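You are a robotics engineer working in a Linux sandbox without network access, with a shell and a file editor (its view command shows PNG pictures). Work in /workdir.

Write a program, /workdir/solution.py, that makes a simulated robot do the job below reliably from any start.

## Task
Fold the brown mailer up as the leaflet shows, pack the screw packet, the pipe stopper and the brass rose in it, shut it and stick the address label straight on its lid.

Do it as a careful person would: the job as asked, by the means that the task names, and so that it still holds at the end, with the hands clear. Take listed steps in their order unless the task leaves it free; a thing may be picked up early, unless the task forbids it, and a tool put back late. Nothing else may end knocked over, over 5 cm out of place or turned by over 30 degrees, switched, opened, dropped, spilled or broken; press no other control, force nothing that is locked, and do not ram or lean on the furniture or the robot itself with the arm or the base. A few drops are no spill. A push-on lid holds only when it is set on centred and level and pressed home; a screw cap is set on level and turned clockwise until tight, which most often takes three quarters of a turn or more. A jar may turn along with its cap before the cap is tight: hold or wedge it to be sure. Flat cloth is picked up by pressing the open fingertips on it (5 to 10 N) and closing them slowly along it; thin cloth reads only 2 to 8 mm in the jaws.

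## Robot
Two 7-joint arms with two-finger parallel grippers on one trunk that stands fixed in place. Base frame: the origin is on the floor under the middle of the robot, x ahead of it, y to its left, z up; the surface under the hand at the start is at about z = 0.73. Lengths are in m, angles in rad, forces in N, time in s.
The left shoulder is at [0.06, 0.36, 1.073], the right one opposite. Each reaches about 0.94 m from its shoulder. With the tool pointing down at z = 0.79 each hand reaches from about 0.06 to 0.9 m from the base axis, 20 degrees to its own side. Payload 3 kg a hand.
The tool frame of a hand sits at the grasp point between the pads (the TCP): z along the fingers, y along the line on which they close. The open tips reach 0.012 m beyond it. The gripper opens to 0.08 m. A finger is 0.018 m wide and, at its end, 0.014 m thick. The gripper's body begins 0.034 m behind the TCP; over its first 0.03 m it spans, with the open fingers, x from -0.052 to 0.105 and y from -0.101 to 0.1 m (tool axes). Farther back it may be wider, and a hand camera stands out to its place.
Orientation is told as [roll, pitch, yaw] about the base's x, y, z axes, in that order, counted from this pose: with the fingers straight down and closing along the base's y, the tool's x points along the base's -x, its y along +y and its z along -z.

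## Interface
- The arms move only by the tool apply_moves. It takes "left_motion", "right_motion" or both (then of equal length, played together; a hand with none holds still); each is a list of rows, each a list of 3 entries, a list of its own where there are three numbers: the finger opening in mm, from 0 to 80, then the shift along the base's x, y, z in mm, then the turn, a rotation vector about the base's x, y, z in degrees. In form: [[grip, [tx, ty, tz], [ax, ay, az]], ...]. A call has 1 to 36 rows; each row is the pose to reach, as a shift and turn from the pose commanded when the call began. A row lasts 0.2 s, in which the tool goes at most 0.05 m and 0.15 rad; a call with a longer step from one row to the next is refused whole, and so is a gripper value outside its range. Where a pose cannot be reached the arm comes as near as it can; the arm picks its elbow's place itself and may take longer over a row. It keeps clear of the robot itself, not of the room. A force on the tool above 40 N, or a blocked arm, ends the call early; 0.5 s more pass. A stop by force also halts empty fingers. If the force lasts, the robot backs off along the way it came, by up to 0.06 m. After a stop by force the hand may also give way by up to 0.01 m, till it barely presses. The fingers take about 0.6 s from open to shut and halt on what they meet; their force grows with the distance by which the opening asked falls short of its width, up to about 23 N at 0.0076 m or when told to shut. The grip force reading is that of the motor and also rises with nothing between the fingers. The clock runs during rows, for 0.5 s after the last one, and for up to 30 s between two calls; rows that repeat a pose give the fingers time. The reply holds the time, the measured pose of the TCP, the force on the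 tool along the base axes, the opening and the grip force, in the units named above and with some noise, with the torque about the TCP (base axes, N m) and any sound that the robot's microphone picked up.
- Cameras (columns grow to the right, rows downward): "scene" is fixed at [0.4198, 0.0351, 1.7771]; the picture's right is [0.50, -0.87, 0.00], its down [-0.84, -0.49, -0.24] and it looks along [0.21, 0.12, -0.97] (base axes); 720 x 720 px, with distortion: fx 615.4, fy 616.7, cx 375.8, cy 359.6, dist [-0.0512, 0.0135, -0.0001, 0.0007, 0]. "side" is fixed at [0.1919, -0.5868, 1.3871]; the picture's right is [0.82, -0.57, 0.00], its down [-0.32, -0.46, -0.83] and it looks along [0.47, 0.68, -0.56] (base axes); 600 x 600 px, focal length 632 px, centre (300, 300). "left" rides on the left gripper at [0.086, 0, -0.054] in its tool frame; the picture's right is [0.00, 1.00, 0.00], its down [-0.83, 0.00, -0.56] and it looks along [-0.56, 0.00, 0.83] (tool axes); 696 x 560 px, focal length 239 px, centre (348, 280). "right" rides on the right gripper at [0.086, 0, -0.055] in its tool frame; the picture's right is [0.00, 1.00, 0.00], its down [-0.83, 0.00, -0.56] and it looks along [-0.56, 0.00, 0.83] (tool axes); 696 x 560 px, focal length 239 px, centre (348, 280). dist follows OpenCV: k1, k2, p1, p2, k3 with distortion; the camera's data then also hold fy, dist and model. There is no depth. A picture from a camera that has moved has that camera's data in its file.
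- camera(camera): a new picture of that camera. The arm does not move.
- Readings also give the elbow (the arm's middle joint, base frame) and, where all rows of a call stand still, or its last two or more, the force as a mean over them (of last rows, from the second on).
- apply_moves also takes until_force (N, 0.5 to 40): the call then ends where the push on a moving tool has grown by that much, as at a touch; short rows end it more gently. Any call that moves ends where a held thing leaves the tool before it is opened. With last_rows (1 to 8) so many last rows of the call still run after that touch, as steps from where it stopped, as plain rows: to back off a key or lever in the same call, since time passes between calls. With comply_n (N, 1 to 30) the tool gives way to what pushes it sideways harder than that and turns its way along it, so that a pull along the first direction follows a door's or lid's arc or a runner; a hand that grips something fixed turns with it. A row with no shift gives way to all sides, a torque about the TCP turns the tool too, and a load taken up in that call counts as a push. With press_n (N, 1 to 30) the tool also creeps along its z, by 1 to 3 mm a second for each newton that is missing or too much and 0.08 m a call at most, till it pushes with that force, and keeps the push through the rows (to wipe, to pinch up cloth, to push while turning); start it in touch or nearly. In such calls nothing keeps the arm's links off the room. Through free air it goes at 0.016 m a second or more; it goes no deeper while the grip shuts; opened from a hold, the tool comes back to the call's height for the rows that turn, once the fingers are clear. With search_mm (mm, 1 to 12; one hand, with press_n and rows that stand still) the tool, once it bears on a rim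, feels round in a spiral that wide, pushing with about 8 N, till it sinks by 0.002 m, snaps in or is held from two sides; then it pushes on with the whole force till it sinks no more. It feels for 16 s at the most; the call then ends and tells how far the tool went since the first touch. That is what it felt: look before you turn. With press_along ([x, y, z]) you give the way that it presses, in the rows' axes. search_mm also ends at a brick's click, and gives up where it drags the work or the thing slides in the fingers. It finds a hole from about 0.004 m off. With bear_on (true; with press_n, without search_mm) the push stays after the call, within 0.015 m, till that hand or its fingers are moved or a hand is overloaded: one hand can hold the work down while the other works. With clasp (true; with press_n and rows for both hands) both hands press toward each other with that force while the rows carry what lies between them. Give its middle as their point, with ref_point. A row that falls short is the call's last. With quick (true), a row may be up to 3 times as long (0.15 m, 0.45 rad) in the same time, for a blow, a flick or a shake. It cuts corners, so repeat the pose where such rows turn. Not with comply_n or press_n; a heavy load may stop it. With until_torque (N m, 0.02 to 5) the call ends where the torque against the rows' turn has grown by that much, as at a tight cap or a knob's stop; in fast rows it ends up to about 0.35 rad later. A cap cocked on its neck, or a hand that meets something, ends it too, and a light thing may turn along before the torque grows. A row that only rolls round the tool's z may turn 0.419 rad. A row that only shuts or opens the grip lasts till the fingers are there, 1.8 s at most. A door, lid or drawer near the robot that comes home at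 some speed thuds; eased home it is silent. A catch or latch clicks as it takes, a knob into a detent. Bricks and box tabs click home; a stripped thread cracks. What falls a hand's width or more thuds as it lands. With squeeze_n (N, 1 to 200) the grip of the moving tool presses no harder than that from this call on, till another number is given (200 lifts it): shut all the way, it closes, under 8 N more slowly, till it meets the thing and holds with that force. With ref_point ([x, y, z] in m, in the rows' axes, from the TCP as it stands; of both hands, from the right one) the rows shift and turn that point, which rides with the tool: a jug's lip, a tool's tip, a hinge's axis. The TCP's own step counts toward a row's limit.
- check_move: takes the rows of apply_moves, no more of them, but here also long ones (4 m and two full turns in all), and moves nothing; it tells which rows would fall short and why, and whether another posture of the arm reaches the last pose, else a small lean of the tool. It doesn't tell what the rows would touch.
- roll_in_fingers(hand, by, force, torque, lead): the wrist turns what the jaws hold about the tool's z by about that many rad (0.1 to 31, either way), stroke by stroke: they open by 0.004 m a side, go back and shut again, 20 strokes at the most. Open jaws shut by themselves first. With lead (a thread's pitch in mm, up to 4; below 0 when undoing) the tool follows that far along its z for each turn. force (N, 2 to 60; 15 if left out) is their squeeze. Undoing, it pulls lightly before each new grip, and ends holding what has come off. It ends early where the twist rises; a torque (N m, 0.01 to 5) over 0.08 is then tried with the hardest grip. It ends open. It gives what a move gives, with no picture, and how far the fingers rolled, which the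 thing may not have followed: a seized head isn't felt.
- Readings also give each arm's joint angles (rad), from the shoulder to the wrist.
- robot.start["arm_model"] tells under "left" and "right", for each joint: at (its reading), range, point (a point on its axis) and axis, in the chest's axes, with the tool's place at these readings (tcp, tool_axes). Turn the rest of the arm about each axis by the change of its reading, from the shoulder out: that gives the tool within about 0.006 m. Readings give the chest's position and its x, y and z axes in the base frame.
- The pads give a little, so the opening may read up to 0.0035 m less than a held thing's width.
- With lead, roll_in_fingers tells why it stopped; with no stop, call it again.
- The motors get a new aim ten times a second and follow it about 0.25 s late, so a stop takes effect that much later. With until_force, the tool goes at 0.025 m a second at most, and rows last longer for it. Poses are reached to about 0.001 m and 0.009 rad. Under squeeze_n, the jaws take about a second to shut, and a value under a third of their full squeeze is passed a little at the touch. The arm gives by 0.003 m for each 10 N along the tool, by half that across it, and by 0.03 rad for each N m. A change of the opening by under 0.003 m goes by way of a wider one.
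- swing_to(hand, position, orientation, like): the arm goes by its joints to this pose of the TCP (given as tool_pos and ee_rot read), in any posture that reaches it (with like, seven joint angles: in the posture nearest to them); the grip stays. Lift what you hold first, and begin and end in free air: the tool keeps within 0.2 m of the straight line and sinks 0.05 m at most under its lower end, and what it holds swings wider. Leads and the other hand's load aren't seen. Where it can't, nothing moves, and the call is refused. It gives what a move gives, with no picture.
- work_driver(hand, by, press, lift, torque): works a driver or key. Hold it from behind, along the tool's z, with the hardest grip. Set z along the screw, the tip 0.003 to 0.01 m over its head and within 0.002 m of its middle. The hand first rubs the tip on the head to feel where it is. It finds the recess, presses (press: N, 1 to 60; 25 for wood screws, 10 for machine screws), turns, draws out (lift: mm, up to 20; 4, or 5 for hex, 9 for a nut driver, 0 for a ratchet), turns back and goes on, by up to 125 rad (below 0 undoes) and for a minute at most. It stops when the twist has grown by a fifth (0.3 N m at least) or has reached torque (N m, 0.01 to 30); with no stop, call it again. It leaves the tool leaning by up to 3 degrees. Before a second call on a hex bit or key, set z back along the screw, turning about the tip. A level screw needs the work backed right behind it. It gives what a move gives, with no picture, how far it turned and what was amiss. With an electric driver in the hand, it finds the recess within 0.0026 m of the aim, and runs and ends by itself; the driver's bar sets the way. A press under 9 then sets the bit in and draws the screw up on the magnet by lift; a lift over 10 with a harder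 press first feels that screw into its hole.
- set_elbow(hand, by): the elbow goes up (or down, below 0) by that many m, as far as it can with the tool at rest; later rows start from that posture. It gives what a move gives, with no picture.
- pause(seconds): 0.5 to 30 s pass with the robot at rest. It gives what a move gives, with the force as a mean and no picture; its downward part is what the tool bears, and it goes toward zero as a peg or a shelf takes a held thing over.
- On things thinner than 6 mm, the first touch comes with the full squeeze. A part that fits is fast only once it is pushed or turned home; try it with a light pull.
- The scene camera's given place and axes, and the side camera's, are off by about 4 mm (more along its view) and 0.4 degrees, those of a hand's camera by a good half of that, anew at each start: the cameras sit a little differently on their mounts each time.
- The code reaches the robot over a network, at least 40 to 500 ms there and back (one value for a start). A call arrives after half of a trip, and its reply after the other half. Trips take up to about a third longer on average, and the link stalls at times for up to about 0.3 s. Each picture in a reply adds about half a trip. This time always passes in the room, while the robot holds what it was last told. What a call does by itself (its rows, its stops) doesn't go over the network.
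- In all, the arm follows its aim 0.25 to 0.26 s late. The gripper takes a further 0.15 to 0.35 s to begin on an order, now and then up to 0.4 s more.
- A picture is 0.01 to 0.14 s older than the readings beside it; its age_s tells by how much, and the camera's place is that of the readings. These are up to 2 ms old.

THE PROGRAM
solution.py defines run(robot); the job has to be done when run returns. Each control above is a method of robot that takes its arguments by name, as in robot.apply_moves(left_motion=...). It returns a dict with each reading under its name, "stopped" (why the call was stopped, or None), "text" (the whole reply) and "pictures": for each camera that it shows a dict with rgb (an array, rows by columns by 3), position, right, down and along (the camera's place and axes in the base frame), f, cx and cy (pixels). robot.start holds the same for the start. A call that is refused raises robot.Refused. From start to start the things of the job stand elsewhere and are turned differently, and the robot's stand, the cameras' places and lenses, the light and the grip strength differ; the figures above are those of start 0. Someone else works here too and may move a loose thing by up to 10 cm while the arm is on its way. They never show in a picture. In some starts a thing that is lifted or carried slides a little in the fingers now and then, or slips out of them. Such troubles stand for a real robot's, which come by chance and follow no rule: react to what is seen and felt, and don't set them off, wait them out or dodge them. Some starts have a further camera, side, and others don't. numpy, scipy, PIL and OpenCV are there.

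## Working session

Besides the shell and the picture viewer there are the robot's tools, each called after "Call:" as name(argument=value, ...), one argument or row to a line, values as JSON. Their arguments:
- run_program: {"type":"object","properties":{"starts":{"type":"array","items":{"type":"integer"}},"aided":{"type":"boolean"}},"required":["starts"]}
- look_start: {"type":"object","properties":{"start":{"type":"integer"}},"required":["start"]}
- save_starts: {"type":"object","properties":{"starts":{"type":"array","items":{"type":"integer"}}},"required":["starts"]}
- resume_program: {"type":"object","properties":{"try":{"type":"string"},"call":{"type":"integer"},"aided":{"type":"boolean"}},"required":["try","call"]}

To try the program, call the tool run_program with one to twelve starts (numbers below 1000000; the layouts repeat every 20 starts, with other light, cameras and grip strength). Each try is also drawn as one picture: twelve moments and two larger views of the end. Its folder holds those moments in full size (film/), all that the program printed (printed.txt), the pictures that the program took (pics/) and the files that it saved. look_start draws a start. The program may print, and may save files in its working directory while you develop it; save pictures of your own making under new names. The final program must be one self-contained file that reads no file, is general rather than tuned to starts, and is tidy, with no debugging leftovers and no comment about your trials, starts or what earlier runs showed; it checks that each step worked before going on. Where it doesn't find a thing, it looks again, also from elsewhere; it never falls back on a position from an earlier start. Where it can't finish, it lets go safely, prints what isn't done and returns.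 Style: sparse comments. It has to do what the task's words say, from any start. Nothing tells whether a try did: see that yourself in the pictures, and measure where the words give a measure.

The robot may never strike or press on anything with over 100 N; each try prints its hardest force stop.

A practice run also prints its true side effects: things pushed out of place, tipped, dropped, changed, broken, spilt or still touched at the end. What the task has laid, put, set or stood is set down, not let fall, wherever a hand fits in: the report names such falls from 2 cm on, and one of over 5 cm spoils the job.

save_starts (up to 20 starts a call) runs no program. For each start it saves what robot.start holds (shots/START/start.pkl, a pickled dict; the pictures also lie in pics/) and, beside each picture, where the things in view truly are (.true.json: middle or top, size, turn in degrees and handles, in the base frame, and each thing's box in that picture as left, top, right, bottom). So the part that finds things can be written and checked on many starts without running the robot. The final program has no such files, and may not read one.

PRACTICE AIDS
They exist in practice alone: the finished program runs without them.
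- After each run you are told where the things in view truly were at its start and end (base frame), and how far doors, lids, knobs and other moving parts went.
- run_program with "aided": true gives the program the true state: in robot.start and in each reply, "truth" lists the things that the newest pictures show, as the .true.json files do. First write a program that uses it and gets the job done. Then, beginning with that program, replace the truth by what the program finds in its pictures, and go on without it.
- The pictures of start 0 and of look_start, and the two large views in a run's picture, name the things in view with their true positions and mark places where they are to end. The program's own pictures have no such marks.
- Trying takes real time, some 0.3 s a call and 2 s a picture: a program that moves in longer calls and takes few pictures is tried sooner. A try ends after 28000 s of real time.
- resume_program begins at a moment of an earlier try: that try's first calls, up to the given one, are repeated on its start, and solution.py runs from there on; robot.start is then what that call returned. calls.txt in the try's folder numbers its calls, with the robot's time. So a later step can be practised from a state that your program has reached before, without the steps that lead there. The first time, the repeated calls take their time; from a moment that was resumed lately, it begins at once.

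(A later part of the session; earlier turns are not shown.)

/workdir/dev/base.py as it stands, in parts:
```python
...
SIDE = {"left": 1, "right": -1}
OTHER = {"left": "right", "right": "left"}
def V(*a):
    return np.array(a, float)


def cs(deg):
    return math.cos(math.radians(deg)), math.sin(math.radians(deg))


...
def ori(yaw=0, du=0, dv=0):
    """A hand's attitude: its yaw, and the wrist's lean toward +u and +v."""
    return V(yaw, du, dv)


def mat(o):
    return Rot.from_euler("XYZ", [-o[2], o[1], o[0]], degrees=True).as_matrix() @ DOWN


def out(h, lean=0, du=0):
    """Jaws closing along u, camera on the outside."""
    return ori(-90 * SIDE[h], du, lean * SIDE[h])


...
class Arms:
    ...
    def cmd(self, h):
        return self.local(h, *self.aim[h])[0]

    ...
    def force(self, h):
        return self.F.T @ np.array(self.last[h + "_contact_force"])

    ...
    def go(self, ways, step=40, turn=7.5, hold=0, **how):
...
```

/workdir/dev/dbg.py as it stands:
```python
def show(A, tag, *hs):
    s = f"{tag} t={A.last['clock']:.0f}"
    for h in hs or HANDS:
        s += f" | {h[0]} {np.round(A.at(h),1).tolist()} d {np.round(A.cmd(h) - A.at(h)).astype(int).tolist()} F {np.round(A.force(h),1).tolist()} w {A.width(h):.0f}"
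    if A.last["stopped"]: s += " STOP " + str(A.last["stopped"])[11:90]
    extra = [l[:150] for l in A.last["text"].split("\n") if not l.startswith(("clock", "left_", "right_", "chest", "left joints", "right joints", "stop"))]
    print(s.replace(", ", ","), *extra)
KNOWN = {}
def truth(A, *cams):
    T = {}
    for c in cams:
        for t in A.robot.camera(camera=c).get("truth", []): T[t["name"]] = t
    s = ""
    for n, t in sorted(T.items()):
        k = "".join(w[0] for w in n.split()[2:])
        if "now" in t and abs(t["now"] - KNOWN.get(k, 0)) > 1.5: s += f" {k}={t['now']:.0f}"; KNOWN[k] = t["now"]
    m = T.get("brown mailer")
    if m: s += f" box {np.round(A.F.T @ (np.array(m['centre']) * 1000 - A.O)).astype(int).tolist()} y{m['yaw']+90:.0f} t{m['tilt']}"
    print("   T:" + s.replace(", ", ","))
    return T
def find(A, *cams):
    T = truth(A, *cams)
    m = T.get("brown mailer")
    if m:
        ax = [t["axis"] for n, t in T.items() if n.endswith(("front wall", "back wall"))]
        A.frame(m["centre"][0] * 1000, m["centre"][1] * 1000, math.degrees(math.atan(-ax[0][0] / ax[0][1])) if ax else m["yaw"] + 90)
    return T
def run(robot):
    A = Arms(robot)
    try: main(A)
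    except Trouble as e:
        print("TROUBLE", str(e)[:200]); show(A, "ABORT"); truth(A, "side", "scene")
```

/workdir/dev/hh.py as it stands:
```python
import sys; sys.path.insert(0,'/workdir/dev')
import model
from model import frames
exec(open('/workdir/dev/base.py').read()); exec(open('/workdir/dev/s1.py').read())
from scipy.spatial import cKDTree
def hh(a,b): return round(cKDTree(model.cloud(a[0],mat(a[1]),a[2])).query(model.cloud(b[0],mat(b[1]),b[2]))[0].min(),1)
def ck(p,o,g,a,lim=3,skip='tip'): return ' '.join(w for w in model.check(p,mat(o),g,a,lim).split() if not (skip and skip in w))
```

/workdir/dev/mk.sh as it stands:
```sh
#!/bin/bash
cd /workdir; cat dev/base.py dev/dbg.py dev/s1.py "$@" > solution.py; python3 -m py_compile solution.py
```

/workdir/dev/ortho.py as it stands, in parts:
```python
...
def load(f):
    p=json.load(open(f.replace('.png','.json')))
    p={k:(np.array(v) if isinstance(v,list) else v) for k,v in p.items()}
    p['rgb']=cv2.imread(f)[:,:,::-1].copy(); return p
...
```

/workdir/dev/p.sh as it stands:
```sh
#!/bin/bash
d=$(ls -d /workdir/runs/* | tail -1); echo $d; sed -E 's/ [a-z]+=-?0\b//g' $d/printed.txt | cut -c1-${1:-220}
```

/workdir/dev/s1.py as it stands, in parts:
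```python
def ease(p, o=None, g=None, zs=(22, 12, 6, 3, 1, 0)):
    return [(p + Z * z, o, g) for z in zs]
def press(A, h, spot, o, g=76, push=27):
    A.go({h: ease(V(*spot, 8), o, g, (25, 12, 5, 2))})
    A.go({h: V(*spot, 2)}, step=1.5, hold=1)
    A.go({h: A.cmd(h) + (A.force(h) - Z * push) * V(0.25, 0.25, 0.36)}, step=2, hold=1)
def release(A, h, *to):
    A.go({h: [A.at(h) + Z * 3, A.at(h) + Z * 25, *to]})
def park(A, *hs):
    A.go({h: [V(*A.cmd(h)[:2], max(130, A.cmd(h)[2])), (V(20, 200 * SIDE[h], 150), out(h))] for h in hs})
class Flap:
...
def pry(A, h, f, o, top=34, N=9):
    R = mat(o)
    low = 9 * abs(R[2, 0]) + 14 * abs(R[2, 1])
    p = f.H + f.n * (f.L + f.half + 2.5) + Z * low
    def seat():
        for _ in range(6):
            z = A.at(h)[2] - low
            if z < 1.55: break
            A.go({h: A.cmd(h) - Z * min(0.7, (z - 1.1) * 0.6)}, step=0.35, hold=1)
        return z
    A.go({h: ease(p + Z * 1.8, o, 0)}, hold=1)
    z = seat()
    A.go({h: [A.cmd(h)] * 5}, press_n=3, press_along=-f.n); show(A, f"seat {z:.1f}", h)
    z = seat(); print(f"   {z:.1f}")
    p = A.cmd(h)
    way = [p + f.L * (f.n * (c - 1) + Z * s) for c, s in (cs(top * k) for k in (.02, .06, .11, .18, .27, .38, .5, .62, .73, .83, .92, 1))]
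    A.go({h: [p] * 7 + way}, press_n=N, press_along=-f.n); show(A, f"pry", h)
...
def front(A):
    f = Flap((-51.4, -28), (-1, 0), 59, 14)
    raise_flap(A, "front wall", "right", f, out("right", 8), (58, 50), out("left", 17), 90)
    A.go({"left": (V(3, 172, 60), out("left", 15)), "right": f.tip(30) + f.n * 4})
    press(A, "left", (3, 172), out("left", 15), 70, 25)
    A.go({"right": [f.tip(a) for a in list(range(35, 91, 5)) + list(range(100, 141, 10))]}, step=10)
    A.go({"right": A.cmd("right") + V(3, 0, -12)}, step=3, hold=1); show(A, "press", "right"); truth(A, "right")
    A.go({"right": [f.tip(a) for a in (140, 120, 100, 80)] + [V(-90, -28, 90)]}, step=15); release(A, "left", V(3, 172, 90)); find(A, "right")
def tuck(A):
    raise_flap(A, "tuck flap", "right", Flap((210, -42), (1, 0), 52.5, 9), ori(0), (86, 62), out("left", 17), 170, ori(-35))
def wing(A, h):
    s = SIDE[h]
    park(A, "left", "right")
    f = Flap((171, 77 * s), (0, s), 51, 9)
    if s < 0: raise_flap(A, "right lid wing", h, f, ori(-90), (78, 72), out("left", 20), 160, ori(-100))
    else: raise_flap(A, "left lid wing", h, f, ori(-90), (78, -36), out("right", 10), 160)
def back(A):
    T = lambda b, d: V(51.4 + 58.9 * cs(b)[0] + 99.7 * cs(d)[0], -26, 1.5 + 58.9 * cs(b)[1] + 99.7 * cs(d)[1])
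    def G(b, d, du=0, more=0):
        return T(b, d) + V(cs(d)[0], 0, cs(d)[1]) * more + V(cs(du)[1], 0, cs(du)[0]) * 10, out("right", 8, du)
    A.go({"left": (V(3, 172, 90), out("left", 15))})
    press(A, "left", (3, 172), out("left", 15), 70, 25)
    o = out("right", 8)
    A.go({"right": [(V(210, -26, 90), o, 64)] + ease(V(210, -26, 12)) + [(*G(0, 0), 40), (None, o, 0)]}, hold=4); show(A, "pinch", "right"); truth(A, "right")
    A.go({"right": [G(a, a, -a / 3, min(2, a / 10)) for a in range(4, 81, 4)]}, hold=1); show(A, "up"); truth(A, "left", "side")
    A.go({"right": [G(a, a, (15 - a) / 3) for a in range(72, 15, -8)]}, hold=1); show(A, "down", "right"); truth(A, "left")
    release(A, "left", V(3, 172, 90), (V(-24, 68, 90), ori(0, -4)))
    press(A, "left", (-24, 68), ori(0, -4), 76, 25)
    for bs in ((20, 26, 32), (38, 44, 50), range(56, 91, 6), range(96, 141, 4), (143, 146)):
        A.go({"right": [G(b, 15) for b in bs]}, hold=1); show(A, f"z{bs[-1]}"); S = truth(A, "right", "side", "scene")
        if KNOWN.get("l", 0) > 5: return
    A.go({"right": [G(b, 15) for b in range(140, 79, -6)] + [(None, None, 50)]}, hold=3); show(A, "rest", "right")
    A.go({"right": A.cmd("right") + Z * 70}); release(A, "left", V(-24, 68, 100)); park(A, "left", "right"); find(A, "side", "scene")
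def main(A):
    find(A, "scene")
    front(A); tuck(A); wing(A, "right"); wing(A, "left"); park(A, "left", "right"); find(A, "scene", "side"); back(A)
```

View /workdir/start0/pics/000_scene.png

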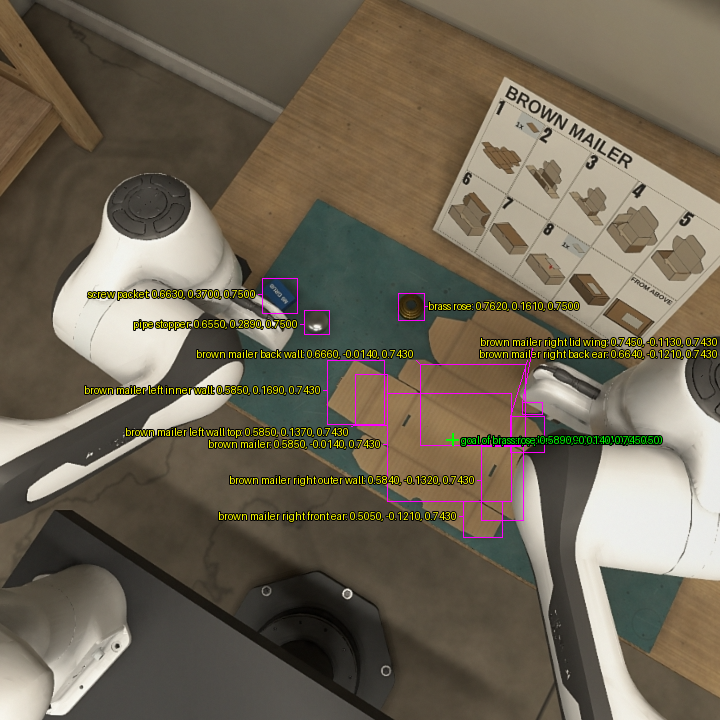

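View /workdir/start0/pics/000_side.png

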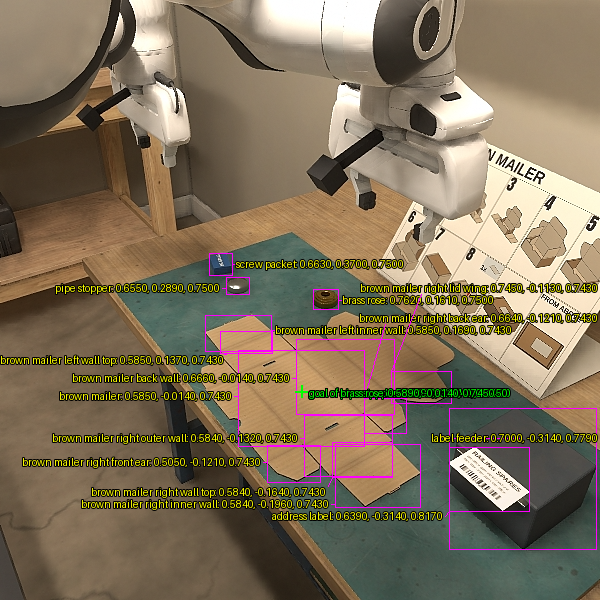

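```bash
cd /workdir; ls runs | tail -5; ls runs/040_start8 runs/040_start8/film; dev/p.sh 200 | tail -40; ls pics; cat dev/ortho.py; cat dev/mont.py
```

```text
036_start8
037_start8
038_start8
039_start8
040_start8
runs/040_start8:
calls.txt
film
film.png
pics
printed.txt
solution.py

runs/040_start8/film:
00_0s.png
01_12s.png
02_42s.png
03_61s.png
04_81s.png
05_106s.png
06_126s.png
07_161s.png
08_197s.png
09_227s.png
10_267s.png
11_274s.png
seat 1.3 t=101 | r [272.1,-41.7,2.0] d [-1,0,0] F [3.8,0.0,-0.5] w 0
   1.5
pry t=110 | r [264.0,-43.6,30.0] d [-1,0,0] F [6.8,-2.9,0.1] w 0
   T: l=3 tf=28 box [-1,0,2] y-1 t0
   T: tf=8 box [-1,0,1] y0 t0
top t=126 | r [178.8,-40.5,9.8] d [1,-1,0] F [2.1,-0.7,1.8] w 0
   T: tf=172 box [0,0,1] y0 t0
   T: tf=92 box [0,0,1] y0 t0
seat 1.0 t=152 | r [170.5,-136.7,1.4] d [0,1,0] F [0.8,-3.2,0.1] w 0
   1.4
pry t=157 | r [171.0,-126.8,30.4] d [0,1,-1] F [0.3,-6.3,2.4] w 0
   T: rlw=35 box [2,-1,1] y0 t0
   T: rlw=12 box [2,-1,1] y0 t0
top t=172 | r [170.4,-49.4,15.1] d [1,0,1] F [-0.3,0.7,1.2] w 0
   T: rlw=162 box [0,0,1] y0 t0
   T: rlw=88 box [0,0,1] y0 t0
seat 1.5 t=200 | l [171.6,136.7,1.4] d [0,-1,0] F [1.6,5.1,0.0] w 0
   1.4
pry t=204 | l [172.3,126.2,30.4] d [0,-1,0] F [0.3,5.6,1.4] w 0
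   T: llw=35 box [2,1,1] y0 t0
   T: llw=13 box [2,1,1] y0 t0
top t=219 | l [171.6,50.0,16.4] d [-1,0,0] F [-0.4,0.5,0.3] w 0
   T: llw=160 box [1,0,1] y0 t0
   T: llw=86 box [0,0,1] y0 t0
   T: box [0,0,1] y0 t0
pinch t=241 | r [210.9,-27.6,11.4] d [-1,2,0] F [1.9,-1.7,0.9] w 3
   T: tf=90 box [1,0,2] y0 t0
up t=246 | l [4.8,171.8,5.3] d [-2,1,-9] F [-3.1,0.5,23.1] w 70 | r [74.5,-26.2,169.5] d [0,0,-1] F [0.9,-0.4,-0.6] w 3
   T: bw=74 liw=2 low=-2 l=8 tf=35 box [-2,0,5] y-1 t1
down t=250 | r [204.5,-26.7,56.3] d [-1,1,-1] F [2.5,-3.3,1.7] w 2
   T: bw=17 low=1 l=-2 tf=76 box [1,0,3] y-1 t1
z32 t=263 | l [-22.9,67.9,3.5] d [-1,0,-8] F [-2.5,6.2,22.9] w 75 | r [198.8,-26.9,68.3] d [-1,1,0] F [3.0,2.1,0.9] w 2
   T: tf=70 box [-1,-1,1] y0 t0
z50 t=266 | l [-23.2,67.3,3.3] d [-1,1,-8] F [-2.8,4.3,22.5] w 75 | r [189.5,-28.6,85.6] d [-4,3,-3] F [8.4,0.1,4.6] w 2
   T: tf=64 box [-1,-2,1] y0 t0
z86 t=270 | l [-25.1,67.5,3.3] d [1,1,-8] F [-9.1,5.2,24.2] w 76 | r [165.1,-32.0,110.8] d [-13,6,-15] F [27.1,-6.4,20.9] w 5
   T: box [-6,-2,1] y-2 t0
TROUBLE stopped in row 3 (right hand): the force on the tool passed its limit at 42 N (the readings are from after the stop); the commanded pose is now the measured one
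ABORT t=273 | l [-25.6,67.7,3.8] d [0,0,-1] F [1.1,0.1,3.4] w 76 | r [157.4,-33.5,111.9] d [0,0,0] F [-0.1,-0.2,-0.5] w 3 STOP row 3 (right hand): the force on the tool passed its limit at 42 N (the r
   T: bw=39 tf=54 box [-16,-5,2] y0 t0
import json,numpy as np,cv2
def load(f):
    p=json.load(open(f.replace('.png','.json')))
    p={k:(np.array(v) if isinstance(v,list) else v) for k,v in p.items()}
    p['rgb']=cv2.imread(f)[:,:,::-1].copy(); return p
def project(p,P):
    d=np.asarray(P,float)-p['position']; z=d@p['along']; x=d@p['right']/z; y=d@p['down']/z
    if 'dist' in p:
        k1,k2,p1,p2,k3=p['dist']; r=x*x+y*y; s=1+k1*r+k2*r*r+k3*r**3
        x,y=x*s+2*p1*x*y+p2*(r+2*x*x),y*s+p1*(r+2*y*y)+2*p2*x*y
    return np.stack([p['cx']+p['f']*x,p['cy']+p.get('fy',p['f'])*y],-1)
def ortho(p,c,z,u0,u1,v0,v1,res,off=-0.5):
    u=np.arange(u1,u0,-res); v=np.arange(v1,v0,-res)
    U,V=np.meshgrid(u,v,indexing='ij')
    q=project(p,np.stack([c[0]+U,c[1]+V,U*0+z],-1)).astype(np.float32)+off
    return cv2.remap(p['rgb'],q[...,0],q[...,1],cv2.INTER_CUBIC)
def grid(im,u0,u1,v0,v1,res,step=0.01):
    im=im.copy(); o=im.copy()
    for u in np.arange(np.ceil(u0/step),u1/step)*step:
        y=int(round((u1-u)/res)); cv2.line(o,(0,y),(im.shape[1],y),(255,255,255),1); cv2.putText(im,f'{u*1000:.0f}',(0,y+4),0,0.4,(255,255,0)); cv2.putText(o,f'{u*1000:.0f}',(0,y+4),0,0.4,(255,255,0))
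    for v in np.arange(np.ceil(v0/step),v1/step)*step:
        x=int(round((v1-v)/res)); cv2.line(o,(x,12),(x,im.shape[0]),(255,255,255),1); cv2.putText(im,f'{v*1000:.0f}',(x-10,10),0,0.35,(255,255,0)); cv2.putText(o,f'{v*1000:.0f}',(x-10,10),0,0.35,(255,255,0))
    return cv2.addWeighted(im,0.75,o,0.25,0)
import sys
from PIL import Image, ImageDraw
def mont(files,out,cols=3,w=None):
    ims=[Image.open(f).convert('RGB') for f in files]
    if w: ims=[i.resize((w,int(i.height*w/i.width))) for i in ims]
    W=max(i.width for i in ims);H=max(i.height for i in ims)
    M=Image.new('RGB',(W*min(cols,len(ims)),H*((len(ims)+cols-1)//cols)))
    for k,(i,f) in enumerate(zip(ims,files)):
        ImageDraw.Draw(i).text((4,4),f.split('/')[-1],fill=(255,255,0))
        M.paste(i,((k%cols)*W,(k//cols)*H))
    M.save(out)
if __name__=='__main__':
    mont(sys.argv[4:],sys.argv[1],int(sys.argv[2]),int(sys.argv[3]) or None)
```

```bash
cd /workdir; awk '{print}' runs/040_start8/calls.txt | cut -c1-70 | tail -42 | head -24; python3 - <<'E'
import json
t=json.load(open('shots/8/pics/000_scene.true.json'))['things']
for x in t:
    if 'mailer ' not in x['name']: print(x['name'],x['centre'],x.get('size'))
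E
grep -l -i leaflet -r pics dev 2>/dev/null | head; ls dev
```

```text
96 206.4 s apply_moves
97 206.8 s camera
98 208.5 s apply_moves
99 213.5 s apply_moves
100 219.0 s apply_moves
101 219.3 s camera
102 222.7 s apply_moves
103 224.3 s apply_moves
104 224.7 s camera
105 227.1 s apply_moves
106 227.4 s camera
107 228.0 s camera
108 229.7 s apply_moves
109 231.6 s apply_moves
110 233.8 s apply_moves
111 235.4 s apply_moves
112 240.9 s apply_moves
113 241.2 s camera
114 246.4 s apply_moves
115 246.8 s camera
116 247.3 s camera
117 250.3 s apply_moves
118 250.6 s camera
119 255.0 s apply_moves
brown mailer [0.438, -0.04, 0.743] [0.176, 0.103, 0.003]
screw packet [0.523, 0.224, 0.75] [0.052, 0.034, 0.017]
pipe stopper [0.415, 0.3, 0.75] [0.042, 0.042, 0.017]
brass rose [0.649, 0.3, 0.75] [0.046, 0.046, 0.017]
address label [0.493, -0.34, 0.817] [0.08, 0.044, 0.0]
label feeder [0.554, -0.34, 0.779] [0.12, 0.118, 0.075]
a.png
b.png
base.py
base_old.py
dbg.py
e1.py
e2.py
e3.py
geo.py
hh.py
lib2.py
m0.png
m1.png
mk.sh
model.py
mont.py
ortho.py
p.sh
s1.py
summ.py
```

```bash
cd /workdir
python3 - <<'E'
import re
s=open('dev/s1.py').read()
s=s[:s.index('def back(A):')]+'''def back(A):
    T = lambda b, d: V(51.4 + 58.9 * cs(b)[0] + 99.7 * cs(d)[0], -35, 1.5 + 58.9 * cs(b)[1] + 99.7 * cs(d)[1])
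    def G(b, d, du=0):
        return T(b, d) + V(cs(du)[1], 0, cs(du)[0]) * 14, out("right", 8, du)
    low = lambda b: -math.degrees(math.asin((58.9 * cs(b)[1] - 2) / 99.7))
    A.go({"left": (V(-24, 25, 90), ori(0, -4))})
    press(A, "left", (-24, 25), ori(0, -4), 76, 25)
    o = out("right", 8)
    A.go({"right": [(V(210, -35, 90), o, 64)] + ease(V(210, -35, 15.5)) + [(*G(0, 0), 40), (None, o, 0)]}, hold=4); show(A, "pinch", "right")
    A.go({"right": [G(a, a) for a in range(4, 49, 4)]}, hold=1); show(A, "up"); truth(A, "left", "side")
    A.go({"right": [G(a, a) for a in range(40, 9, -8)] + [G(10, 2), G(12, low(12))]}, hold=1); show(A, "down", "right"); truth(A, "left", "side")
    for bs in ((16, 20, 24), (28, 32, 36, 40), range(44, 71, 4)):
        A.go({"right": [G(b, low(b)) for b in bs]}, hold=1); show(A, f"z{bs[-1]}"); truth(A, "left", "side")
        if KNOWN.get("l", 0) > -10: return
    D = lambda b: b - 102 - 29 * (b - 70) / 76
    for bs in (range(72, 101, 4), range(104, 133, 4), (136, 140, 143, 146)):
        A.go({"right": [G(b, D(b)) for b in bs]}, hold=1); show(A, f"z{bs[-1]}"); truth(A, "left", "side")
    A.go({"right": [G(b, 12) for b in range(140, 79, -6)] + [(None, None, 50)]}, hold=3); show(A, "rest", "right")
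    A.go({"right": A.cmd("right") + Z * 70}); release(A, "left", V(-24, 25, 100)); park(A, "left", "right"); find(A, "side", "scene")
def main(A):
    find(A, "scene", "side"); back(A)
'''
open('dev/s1.py','w').write(s)
E
dev/mk.sh
```

```text
(no output)
```

Call:
resume_program(
  try="040_start8",
  call=107,
  aided=true,
)

```text
start 8: the program ran to its end; ended at 246 s after 16 calls; force stops 0; side effects: parcel is still touched; picture: runs/041_start8/film.png
truly, at the start (base frame, m): brown mailer middle [0.438, -0.04, 0.743], turned -90.0 degrees; screw packet middle [0.523, 0.224, 0.75], turned -109.0 degrees; brown mailer inside top [0.442, -0.04, 0.745], turned -90.0 degrees; pipe stopper middle [0.415, 0.3, 0.75], turned -7.0 degrees; brass rose middle [0.649, 0.3, 0.75], turned -109.0 degrees; address label middle [0.493, -0.34, 0.817], turned -90.0 degrees; brown mailer left inner wall middle [0.438, 0.143, 0.743], turned to -0.0 degrees (shut 90.0, open 0.0); brown mailer right lid wing middle [0.599, -0.138, 0.743], turned to 0.0 degrees (shut 90.0, open 0.0); brown mailer left wall top middle [0.438, 0.111, 0.743], turned to -0.0 degrees (shut 90.0, open 0.0); brown mailer right back ear middle [0.518, -0.147, 0.743], turned to 0.0 degrees (shut 90.0, open 0.0); label feeder middle [0.554, -0.34, 0.779], turned -90.0 degrees; brown mailer left outer wall middle [0.438, 0.078, 0.743], turned to 0.0 degrees (shut 90.0, open 0.0); brown mailer lid middle [0.598, -0.04, 0.743], turned to -0.0 degrees (shut 90.0, open 0.0); brown mailer tuck flap middle [0.674, -0.04, 0.743], turned to -0.0 degrees (shut 90.0, open 0.0); brown mailer left back ear middle [0.518, 0.068, 0.743], turned to 0.0 degrees (shut 90.0, open 0.0); brown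 mailer back wall middle [0.519, -0.04, 0.743], turned to -0.0 degrees (shut 90.0, open 0.0)
truly, at the end (base frame, m): brown mailer middle [0.453, -0.046, 0.743], turned -94.0 degrees; screw packet middle [0.523, 0.224, 0.75], turned -109.0 degrees; brown mailer inside top [0.457, -0.047, 0.745], turned -94.0 degrees; pipe stopper middle [0.415, 0.3, 0.75], turned -7.0 degrees; brass rose middle [0.649, 0.3, 0.75], turned -109.0 degrees; address label middle [0.494, -0.34, 0.817], turned -90.0 degrees; brown mailer front wall middle [0.394, -0.042, 0.772], turned to 75.1 degrees (shut 90.0, open 0.0); brown mailer tuck flap middle [0.689, -0.062, 0.744], turned to 0.0 degrees (shut 90.0, open 0.0); brown mailer lid middle [0.613, -0.057, 0.744], turned to 0.0 degrees (shut 90.0, open 0.0); brown mailer right lid wing middle [0.607, -0.155, 0.744], turned to 0.1 degrees (shut 90.0, open 0.0); teal job board middle [0.514, -0.04, 0.736], turned -90.0 degrees; brown mailer left front ear middle [0.4, 0.065, 0.77], turned to -3.4 degrees (shut 90.0, open 0.0); brown mailer left outer wall middle [0.461, 0.071, 0.744], turned to 0.1 degrees (shut 90.0, open 0.0); brown mailer back wall middle [0.534, -0.052, 0.743], turned to -0.0 degrees (shut 90.0, open 0.0); brown mailer left wall top middle [0.463, 0.104, 0.744], turned to -0.5 degrees (shut 90.0, open 0.0); brown mailer left back ear middle [0.539, 0.056, 0.744], turned to 0.3 degrees (shut 90.0, open 0.0)
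truly, parts that move: brown mailer left inner wall turns from 90 (shut) to 0 (open) degrees: -0 at the start, -0 to 0.7 on the way, 0.5 at the end; brown mailer right lid wing turns from 90 (shut) to 0 (open) degrees: 0 at the start, 0 to 0.1 on the way, 0.1 at the end; brown mailer left wall top turns from 90 (shut) to 0 (open) degrees: -0 at the start, -0.6 to -0 on the way, -0.5 at the end; brown mailer right back ear turns from 90 (shut) to 0 (open) degrees: 0 at the start, -0.1 to 0 on the way, 0 at the end; brown mailer left outer wall turns from 90 (shut) to 0 (open) degrees: 0 at the start, 0 to 0.1 on the way, 0.1 at the end; brown mailer lid turns from 90 (shut) to 0 (open) degrees: -0 at the start, -0 to -0 on the way, 0 at the end; brown mailer tuck flap turns from 90 (shut) to 0 (open) degrees: -0 at the start, -0 to -0 on the way, 0 at the end; brown mailer left back ear turns from 90 (shut) to 0 (open) degrees: 0 at the start, 0 to 0.3 on the way, 0.3 at the end
   T: fw=75 lfe=-3 rfe=-3 box [452,-45,2] y-4 t0
pinch t=236 | r [209.3,-35.4,16.8] d [1,0,-1] F [-0.3,0.5,-0.3] w 0
up t=239 | l [-24.0,22.4,3.4] d [0,3,-8] F [-5.4,4.2,21.0] w 76 | r [157.1,-35.2,134.5] d [0,0,-1] F [0.1,-0.1,0.4] w 0
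   T: box [1,-1,1] y-4 t0
down t=242 | r [208.0,-34.7,20.0] d [0,0,-3] F [0.6,0.9,0.6] w 0
   T: box [1,-1,1] y-4 t0
z24 t=245 | l [-23.7,22.3,3.4] d [0,3,-8] F [-4.1,2.9,21.4] w 76 | r [201.2,-34.6,18.6] d [1,0,-1] F [1.0,0.3,-0.6] w 0
   T: box [1,-1,1] y-4 t0
```

```bash
cd /workdir
python3 - <<'E'
s=open('dev/s1.py').read()
s=s[:s.index('def main(A):')]+'''def ear(A, h, fb, to=155):
    s = SIDE[h]
    H = V(fb * 57, 85 * s, 38)
    def at(e, off=0):
        c, n = cs(e)
        D, P = V(-fb * n, s * c, 0), V(-fb * c, -s * n, 0)
        o = ori(-90 * s * min(1, max(0, (100 - e) / 70))) if fb > 0 else ori(0)
        R = mat(o)
        return H + 28 * D - (1.5 + off + 9 * abs(R[:, 0] @ P) + 14 * abs(R[:, 1] @ P)) * P, o, 0
    p, o, _ = at(-15, 8)
    A.go({h: [(V(*p[:2], 125), o, 0), p]})
    A.go({h: [at(e) for e in range(-5, to + 1, 10)]}, step=10, hold=1); show(A, "ear", h); truth(A, h)
    A.go({h: [at(e) for e in range(to - 15, 69, -15)] + [at(70)[0] + Z * 87]}, step=20)
def ears(A, h):
    k, spot = OTHER[h], (0, -150 * SIDE[h])
    A.go({k: (V(*spot, 130), ori(0), 76), h: (V(0, 130 * SIDE[h], 130), ori(0), 0)})
    press(A, k, spot, ori(0), 76, 25)
    ear(A, h, -1); ear(A, h, 1)
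    release(A, k, V(*spot, 130)); find(A, h)
def side(A, h, done):
    s, k = SIDE[h], OTHER[h]
    f, o = Flap((-22, 150.6 * s), (0, s), 58.9, 14), ori(0)
    A.go({h: (f.H + f.n * 77 + Z * 110, o, 0), k: (V(0, -85 * s, 130), out(k, 8), 50) if done else (V(0, -150 * s, 130), o, 76)})
    if done:
        A.go({k: ease(V(0, -85 * s, 66))}); A.go({k: V(0, -85 * s, 61)}, step=1.5, hold=1)
        A.go({k: A.cmd(k) + (A.force(k) - Z * 22) * V(0.25, 0.25, 0.36)}, step=2, hold=1); show(A, "hold", k)
    else: press(A, k, (0, -150 * s), o, 76, 25)
    for _ in range(4):
        pry(A, h, f, o); truth(A, h)
        ok = A.force(h) @ f.n > 2.5
        p = f.H + f.n * (f.L + f.half + 4)
        A.go({h: [p + Z * 35, p + Z * 20]}, step=20, hold=1); truth(A, h)
        if ok: break
    A.go({h: ease(p + Z * 2.2, zs=(8, 4, 1.5, 0))}, hold=1)
    p = A.cmd(h) - f.n * 3
    A.go({h: [p] * 5 + [p + f.L * (f.n * (cs(a)[0] - 1) + Z * (cs(a)[1] - 0.06)) for a in range(5, 51, 3)]}, press_n=5, press_along=-f.n); show(A, "s2", h); truth(A, h)
    def tip(v, z, g=0, u=-22): return V(u, s * (v + g / 2), z), o, g
    A.go({h: [tip(88 + r * cs(a)[0] + 14, r * cs(a)[1]) for r, a in ((100, 28), (96, 40), (92, 55), (90, 70), (88, 90))]}, step=8, hold=1); show(A, "s3", h); truth(A, h, "side")
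    A.go({h: [tip(102, 88, g, -22 + g / 4.5) for g in range(8, 81, 8)] + [tip(v, z, 80, -4) for v, z in ((80, 88), (62, 84), (50, 74), (46, 66))]}, step=8, hold=1); show(A, "s4", h); truth(A, h, "side")
    A.go({h: [tip(v, z, 80, -4) for v, z in ((46, 56), (48, 46), (52, 38))]}, step=5, hold=1); show(A, "s5", h); truth(A, h, "side")
    A.go({h: [tip(54 + 25 * t, 36 - 15 * min(1, 1.4 * t), 72 - 60 * t, -4) for t in np.linspace(0, 1, 13)]}, step=8, hold=2); show(A, "s6", h); truth(A, h, "side")
    A.go({h: tip(85, 21, 0, -4)}, hold=3); show(A, "s7", h); truth(A, h, "side")
    A.go({h: [(None, None, 30), V(-4, 85 * s, 130)]}, hold=1)
    release(A, k, V(0, -150 * s, 130)); find(A, h, "side")
def main(A):
    find(A, "scene")
    QUIET.append(1)
    front(A); tuck(A); wing(A, "right"); wing(A, "left"); park(A, "left", "right"); find(A, "scene", "side")
    QUIET.pop(); print(KNOWN)
    back(A)
    if KNOWN["bw"] < 60: return
    ears(A, "left"); ears(A, "right"); side(A, "left", False); side(A, "right", True); park(A, "left", "right"); find(A, "scene", "side")
'''
open('dev/s1.py','w').write(s)
d=open('dev/dbg.py').read()
d=d.replace("def show(A, tag, *hs):\n","QUIET = []\ndef show(A, tag, *hs):\n    if QUIET: return\n").replace('    print("   T:" + s.replace(", ", ","))','    if not QUIET: print("   T:" + s.replace(", ", ","))').replace('KNOWN[k] = t["now"]','KNOWN[k] = round(t["now"])').replace('except Trouble as e:\n','except Trouble as e:\n        QUIET.clear(); print(KNOWN)\n')
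open('dev/dbg.py','w').write(d)
E
sed -i 's/    z = seat(); print(f"   {z:.1f}")/    z = seat()/' dev/s1.py; dev/mk.sh
```

```text
(no output)
```

Call:
run_program(
  starts=[8],
  aided=true,
)

```text
start 8: the program ran to its end; ended at 246 s after 119 calls; force stops 0; side effects: parcel is still touched; parcel flap is still touched; picture: runs/042_start8/film.png
truly, at the start (base frame, m): brown mailer middle [0.438, -0.04, 0.743], turned -90.0 degrees; screw packet middle [0.523, 0.224, 0.75], turned -109.0 degrees; brown mailer inside top [0.442, -0.04, 0.745], turned -90.0 degrees; pipe stopper middle [0.415, 0.3, 0.75], turned -7.0 degrees; brass rose middle [0.649, 0.3, 0.75], turned -109.0 degrees; address label middle [0.493, -0.34, 0.817], turned -90.0 degrees; brown mailer left inner wall middle [0.438, 0.143, 0.743], turned to -0.0 degrees (shut 90.0, open 0.0); brown mailer right lid wing middle [0.599, -0.138, 0.743], turned to 0.0 degrees (shut 90.0, open 0.0); brown mailer left wall top middle [0.438, 0.111, 0.743], turned to -0.0 degrees (shut 90.0, open 0.0); brown mailer right back ear middle [0.518, -0.147, 0.743], turned to 0.0 degrees (shut 90.0, open 0.0); label feeder middle [0.554, -0.34, 0.779], turned -90.0 degrees; brown mailer left outer wall middle [0.438, 0.078, 0.743], turned to 0.0 degrees (shut 90.0, open 0.0); brown mailer lid middle [0.598, -0.04, 0.743], turned to -0.0 degrees (shut 90.0, open 0.0); brown mailer tuck flap middle [0.674, -0.04, 0.743], turned to -0.0 degrees (shut 90.0, open 0.0); brown mailer left back ear middle [0.518, 0.068, 0.743], turned to 0.0 degrees (shut 90.0, open 0.0); brown mailer back wall middle [0.519, -0.04, 0.743], turned to -0.0 degrees (shut 90.0, open 0.0)
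truly, at the end (base frame, m): brown mailer middle [0.447, -0.041, 0.743], turned -90.0 degrees; screw packet middle [0.524, 0.224, 0.75], turned -109.0 degrees; pipe stopper middle [0.416, 0.3, 0.75], turned -7.0 degrees; brass rose middle [0.65, 0.3, 0.75], turned -109.0 degrees; address label middle [0.494, -0.34, 0.817], turned -90.0 degrees; brown mailer tuck flap middle [0.656, -0.042, 0.774], turned to 92.3 degrees (shut 90.0, open 0.0); brown mailer front wall middle [0.39, -0.041, 0.772], turned to 78.4 degrees (shut 90.0, open 0.0); brown mailer right lid wing middle [0.608, -0.119, 0.77], turned to 88.5 degrees (shut 90.0, open 0.0); brown mailer lid middle [0.608, -0.042, 0.748], turned to -4.4 degrees (shut 90.0, open 0.0); brown mailer left front ear middle [0.389, 0.066, 0.771], turned to -3.3 degrees (shut 90.0, open 0.0); teal job board middle [0.514, -0.04, 0.736], turned -90.0 degrees; brown mailer left outer wall middle [0.448, 0.077, 0.744], turned to 0.3 degrees (shut 90.0, open 0.0); brown mailer back wall middle [0.529, -0.042, 0.746], turned to 4.5 degrees (shut 90.0, open 0.0); brown mailer left lid wing middle [0.608, 0.037, 0.77], turned to 84.9 degrees (shut 90.0, open 0.0); brown mailer left wall top middle [0.448, 0.11, 0.744], turned to -0.5 degrees (shut 90.0, open 0.0); brown mailer left back ear middle [0.527, 0.066, 0.746], turned to 0.4 degrees (shut 90.0, open 0.0)
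truly, parts that move: brown mailer left inner wall turns from 90 (shut) to 0 (open) degrees: -0 at the start, -0 to 0.6 on the way, 0.5 at the end; brown mailer right lid wing turns from 90 (shut) to 0 (open) degrees: 0 at the start, 0 to 161.9 on the way, 88.5 at the end; brown mailer left wall top turns from 90 (shut) to 0 (open) degrees: -0 at the start, -0.6 to -0 on the way, -0.5 at the end; brown mailer right back ear turns from 90 (shut) to 0 (open) degrees: 0 at the start, 0 to 0.1 on the way, 0.1 at the end; brown mailer left outer wall turns from 90 (shut) to 0 (open) degrees: 0 at the start, -0.1 to 0.3 on the way, 0.3 at the end; brown mailer lid turns from 90 (shut) to 0 (open) degrees: -0 at the start, -4.4 to 9.8 on the way, -4.4 at the end; brown mailer tuck flap turns from 90 (shut) to 0 (open) degrees: -0 at the start, -0 to 167.4 on the way, 92.3 at the end; brown mailer left back ear turns from 90 (shut) to 0 (open) degrees: 0 at the start, 0 to 0.4 on the way, 0.4 at the end
   T: box [438,-40,1] y0 t0
{'fw': 79, 'lfe': -3, 'rfe': -3, 'tf': 90, 'l': 0, 'rlw': 89, 'llw': 85}
pinch t=235 | r [210.5,-34.8,16.5] d [0,0,-1] F [4.0,0.8,-0.4] w 3
up t=239 | l [-22.5,24.7,3.5] d [-1,0,-10] F [-3.9,4.7,25.6] w 76 | r [157.3,-34.2,133.9] d [0,-1,-1] F [0.6,-1.7,-2.4] w 3
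   T: bw=42 l=10 tf=38 box [1,-1,2] y0 t0
down t=242 | r [210.5,-35.2,19.1] d [-2,0,-2] F [4.7,1.2,0.6] w 3
   T: bw=4 l=-4 tf=91 box [1,-1,1] y0 t0
z24 t=245 | l [-22.8,24.2,3.5] d [-1,1,-10] F [-5.4,3.5,24.3] w 76 | r [209.4,-36.4,20.6] d [-7,1,-3] F [11.6,-2.9,1.6] w 3
   T: box [1,-1,1] y0 t0
```

```bash
cd /workdir
python3 - <<'E'
s=open('dev/s1.py').read()
a,b=s.index('def back(A):'),s.index('def ear(A')
s=s[:a]+'''def back(A):
    def G(c, bend=0, du=0):
        l = math.sqrt(58.9 ** 2 + 99.7 ** 2 + 2 * 58.9 * 99.7 * cs(bend)[0])
        return V(51.4 + l * cs(c)[0], -30, 1.5 + l * cs(c)[1]) + V(cs(du)[1], 0, cs(du)[0]) * 14, out("right", 8, du)
    A.go({"left": (V(-24, 25, 90), ori(0, -4))})
    press(A, "left", (-24, 25), ori(0, -4), 76, 25)
    o = out("right", 8)
    A.go({"right": [(V(210, -30, 90), o, 64)] + ease(V(210, -30, 15.5)) + [(*G(0), 40), (None, o, 0)]}, hold=4); show(A, "pinch", "right")
    A.go({"right": [G(a, 0, 0) for a in range(4, 77, 4)]}, hold=1); show(A, "up"); truth(A, "left", "side")
    A.go({"right": [G(a, 0, 10) for a in range(64, 7, -8)]}, hold=1); show(A, "down", "right"); truth(A, "left", "side")
    for bs in ((15, 25, 32), (37, 42), (47, 52), range(58, 103, 4)):
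        A.go({"right": [G(8, b, 10) for b in bs]}, hold=1); show(A, f"z{bs[-1]}"); truth(A, "left", "side")
        if bs[-1] > 50 and KNOWN.get("l", 0) > -10: return
    for ts in ((.1, .2, .3, .4), (.5, .6, .7, .8), (.87, .94, 1)):
        A.go({"right": [G(8 + 43 * t, 102 + 29 * t, 10 - 10 * t) for t in ts]}, step=4, hold=1); show(A, f"t{ts[-1]}"); truth(A, "left", "side")
    A.go({"right": [G(51 - 20 * t, 131 - 60 * t) for t in np.linspace(0, 1, 10)] + [(None, None, 50)]}, hold=3); show(A, "rest", "right")
    A.go({"right": A.cmd("right") + Z * 70}); release(A, "left", V(-24, 25, 100)); park(A, "left", "right"); find(A, "side", "scene")
'''+s[b:]
open('dev/s1.py','w').write(s)
E
dev/mk.sh; cat > /tmp/c.py <<'E'
exec(open('/workdir/dev/hh.py').read())
def G(c, bend=0, du=0):
    l = math.sqrt(58.9 ** 2 + 99.7 ** 2 + 2 * 58.9 * 99.7 * cs(bend)[0])
    return V(51.4 + l * cs(c)[0], -30, 1.5 + l * cs(c)[1]) + V(cs(du)[1], 0, cs(du)[0]) * 14, out("right", 8, du), 3
def ang(c,bend):
    l = math.sqrt(58.9 ** 2 + 99.7 ** 2 + 2 * 58.9 * 99.7 * cs(bend)[0])
    b=c+math.degrees(math.acos(min(1,(58.9**2+l*l-99.7**2)/(2*58.9*l))))
    return dict(front=79,back=b,lid=-bend,wingL=88,wingR=88)
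H=(V(-24,25,3),ori(0,-4),76)
for c,be,du in((76,0,0),(90,0,0),(8,0,10),(8,60,10),(8,102,10),(25,114,6),(40,124,2),(51,131,0),(31,71,0)):
    a=ang(c,be); a['tuck']=90-du-(a['back']-be)
    print(c,be,round(a['back']),hh(H,G(c,be,du)),'|',ck(*G(c,be,du),a),'|',ck(*H,a))
E
python3 /tmp/c.py
```

```text
76 0 76 1.6 | f+up/tuck:2.0 f-up/tuck:2.0 | 
90 0 90 0.8 | f-up/tuck:2.0 f+up/tuck:2.0 | body/wingL:1.9
8 0 8 103.3 | f+up/tuck:1.6 f-up/tuck:1.7 | 
8 60 46 84.9 | f+up/tuck:1.6 f-up/tuck:1.7 | 
8 102 77 55.0 | f+up/tuck:1.6 f-up/tuck:1.7 | 
25 114 104 39.3 | f+up/tuck:1.8 f-up/tuck:1.8 | 
40 124 128 19.3 | f+up/tuck:1.9 f-up/tuck:1.9 | 
51 131 146 6.3 | f-up/tuck:2.0 f+up/tuck:2.0 | 
31 71 77 59.6 | f+up/tuck:2.0 f-up/tuck:2.0 | 
```

```bash
cd /workdir; sed -i 's/-24, 25/-24, 32/g; s/cs(c)\[0\], -30,/cs(c)[0], -36,/; s/V(210, -30/V(210, -36/g; s/range(4, 77, 4)\]}, hold=1); show(A, "up")/range(4, 73, 4)]}, hold=1); show(A, "up")/' dev/s1.py; sed -i 's/-24,25/-24,32/; s/, -30,/, -36,/; s/(76,0,0),(90,0,0)/(72,0,0)/' /tmp/c.py; python3 /tmp/c.py | cut -d'|' -f1,3; dev/mk.sh
```

```text
72 0 72 18.3 | 
8 0 8 108.1 | 
8 60 46 90.7 | 
8 102 77 63.5 | 
25 114 104 45.2 | 
40 124 128 20.9 | 
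51 131 146 8.1 | 
31 71 77 66.6 | 
```

Call:
run_program(
  starts=[8],
  aided=true,
)

```text
start 8: the program ran to its end; ended at 258 s after 127 calls; force stops 0; side effects: parcel is still touched; parcel flap is still touched; picture: runs/043_start8/film.png
truly, at the start (base frame, m): brown mailer middle [0.438, -0.04, 0.743], turned -90.0 degrees; screw packet middle [0.523, 0.224, 0.75], turned -109.0 degrees; brown mailer inside top [0.442, -0.04, 0.745], turned -90.0 degrees; pipe stopper middle [0.415, 0.3, 0.75], turned -7.0 degrees; brass rose middle [0.649, 0.3, 0.75], turned -109.0 degrees; address label middle [0.493, -0.34, 0.817], turned -90.0 degrees; brown mailer left inner wall middle [0.438, 0.143, 0.743], turned to -0.0 degrees (shut 90.0, open 0.0); brown mailer right lid wing middle [0.599, -0.138, 0.743], turned to 0.0 degrees (shut 90.0, open 0.0); brown mailer left wall top middle [0.438, 0.111, 0.743], turned to -0.0 degrees (shut 90.0, open 0.0); brown mailer right back ear middle [0.518, -0.147, 0.743], turned to 0.0 degrees (shut 90.0, open 0.0); label feeder middle [0.554, -0.34, 0.779], turned -90.0 degrees; brown mailer left outer wall middle [0.438, 0.078, 0.743], turned to 0.0 degrees (shut 90.0, open 0.0); brown mailer lid middle [0.598, -0.04, 0.743], turned to -0.0 degrees (shut 90.0, open 0.0); brown mailer tuck flap middle [0.674, -0.04, 0.743], turned to -0.0 degrees (shut 90.0, open 0.0); brown mailer left back ear middle [0.518, 0.068, 0.743], turned to 0.0 degrees (shut 90.0, open 0.0); brown mailer back wall middle [0.519, -0.04, 0.743], turned to -0.0 degrees (shut 90.0, open 0.0)
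truly, at the end (base frame, m): brown mailer middle [0.443, -0.041, 0.743], turned -91.0 degrees; screw packet middle [0.523, 0.224, 0.75], turned -109.0 degrees; brown mailer inside top [0.447, -0.041, 0.745], turned -91.0 degrees; pipe stopper middle [0.415, 0.3, 0.75], turned -7.0 degrees; brass rose middle [0.649, 0.3, 0.75], turned -109.0 degrees; address label middle [0.494, -0.34, 0.817], turned -90.0 degrees; brown mailer tuck flap middle [0.653, -0.044, 0.796], turned to 76.1 degrees (shut 90.0, open 0.0); brown mailer front wall middle [0.385, -0.04, 0.772], turned to 78.3 degrees (shut 90.0, open 0.0); brown mailer right lid wing middle [0.597, -0.122, 0.784], turned to 86.6 degrees (shut 90.0, open 0.0); brown mailer lid middle [0.601, -0.043, 0.763], turned to -3.3 degrees (shut 90.0, open 0.0); brown mailer left front ear middle [0.386, 0.068, 0.771], turned to -3.1 degrees (shut 90.0, open 0.0); brown mailer left outer wall middle [0.445, 0.077, 0.744], turned to 0.4 degrees (shut 90.0, open 0.0); teal job board middle [0.514, -0.04, 0.736], turned -90.0 degrees; brown mailer back wall middle [0.523, -0.042, 0.749], turned to 11.6 degrees (shut 90.0, open 0.0); brown mailer left wall top middle [0.445, 0.11, 0.744], turned to -0.5 degrees (shut 90.0, open 0.0); brown mailer left back ear middle [0.523, 0.065, 0.749], turned to 0.5 degrees (shut 90.0, open 0.0)
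truly, parts that move: brown mailer left inner wall turns from 90 (shut) to 0 (open) degrees: -0 at the start, -0 to 0.6 on the way, 0.5 at the end; brown mailer right lid wing turns from 90 (shut) to 0 (open) degrees: 0 at the start, 0 to 161.4 on the way, 86.6 at the end; brown mailer left wall top turns from 90 (shut) to 0 (open) degrees: -0 at the start, -0.6 to -0 on the way, -0.5 at the end; brown mailer right back ear turns from 90 (shut) to 0 (open) degrees: 0 at the start, 0 to 0.1 on the way, 0.1 at the end; brown mailer left outer wall turns from 90 (shut) to 0 (open) degrees: 0 at the start, 0 to 0.4 on the way, 0.4 at the end; brown mailer lid turns from 90 (shut) to 0 (open) degrees: -0 at the start, -3.3 to 8.2 on the way, -3.3 at the end; brown mailer tuck flap turns from 90 (shut) to 0 (open) degrees: -0 at the start, -0 to 172 on the way, 76.1 at the end; brown mailer left back ear turns from 90 (shut) to 0 (open) degrees: 0 at the start, 0 to 0.5 on the way, 0.5 at the end
   T: box [438,-40,1] y0 t0
{'fw': 78, 'lfe': -3, 'rfe': -3, 'tf': 92, 'l': 0, 'rlw': 87, 'llw': 86}
pinch t=241 | r [210.5,-35.6,14.9] d [0,0,1] F [-1.8,-0.4,-0.1] w 3
up t=245 | l [-21.8,32.2,3.5] d [-2,1,-8] F [-1.9,3.4,21.8] w 76 | r [100.2,-36.2,165.8] d [0,0,1] F [1.1,-2.2,-2.4] w 3
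   T: bw=67 l=8 tf=15 box [1,0,2] y0 t0
down t=249 | r [212.3,-34.3,38.7] d [-1,-2,-1] F [1.0,0.9,1.3] w 3
   T: bw=10 l=-2 tf=73 box [1,0,1] y0 t0
z32 t=252 | l [-21.9,31.9,3.5] d [-2,1,-8] F [-1.9,2.5,21.7] w 76 | r [210.6,-36.5,39.8] d [-5,0,-3] F [10.9,-0.7,2.7] w 3
   T: box [0,-1,1] y-1 t0
z42 t=254 | l [-22.9,31.6,3.5] d [-1,1,-8] F [-5.0,4.4,23.0] w 76 | r [208.4,-38.0,39.7] d [-7,2,-4] F [15.4,-3.6,2.6] w 3
   T: tf=75 box [-1,-1,1] y-1 t0
z52 t=257 | l [-24.4,31.7,3.5] d [1,1,-8] F [-8.4,3.5,23.7] w 76 | r [206.4,-38.0,41.7] d [-10,2,-6] F [18.9,-3.9,3.4] w 3
   T: bw=12 box [-2,-1,1] y-1 t0
```

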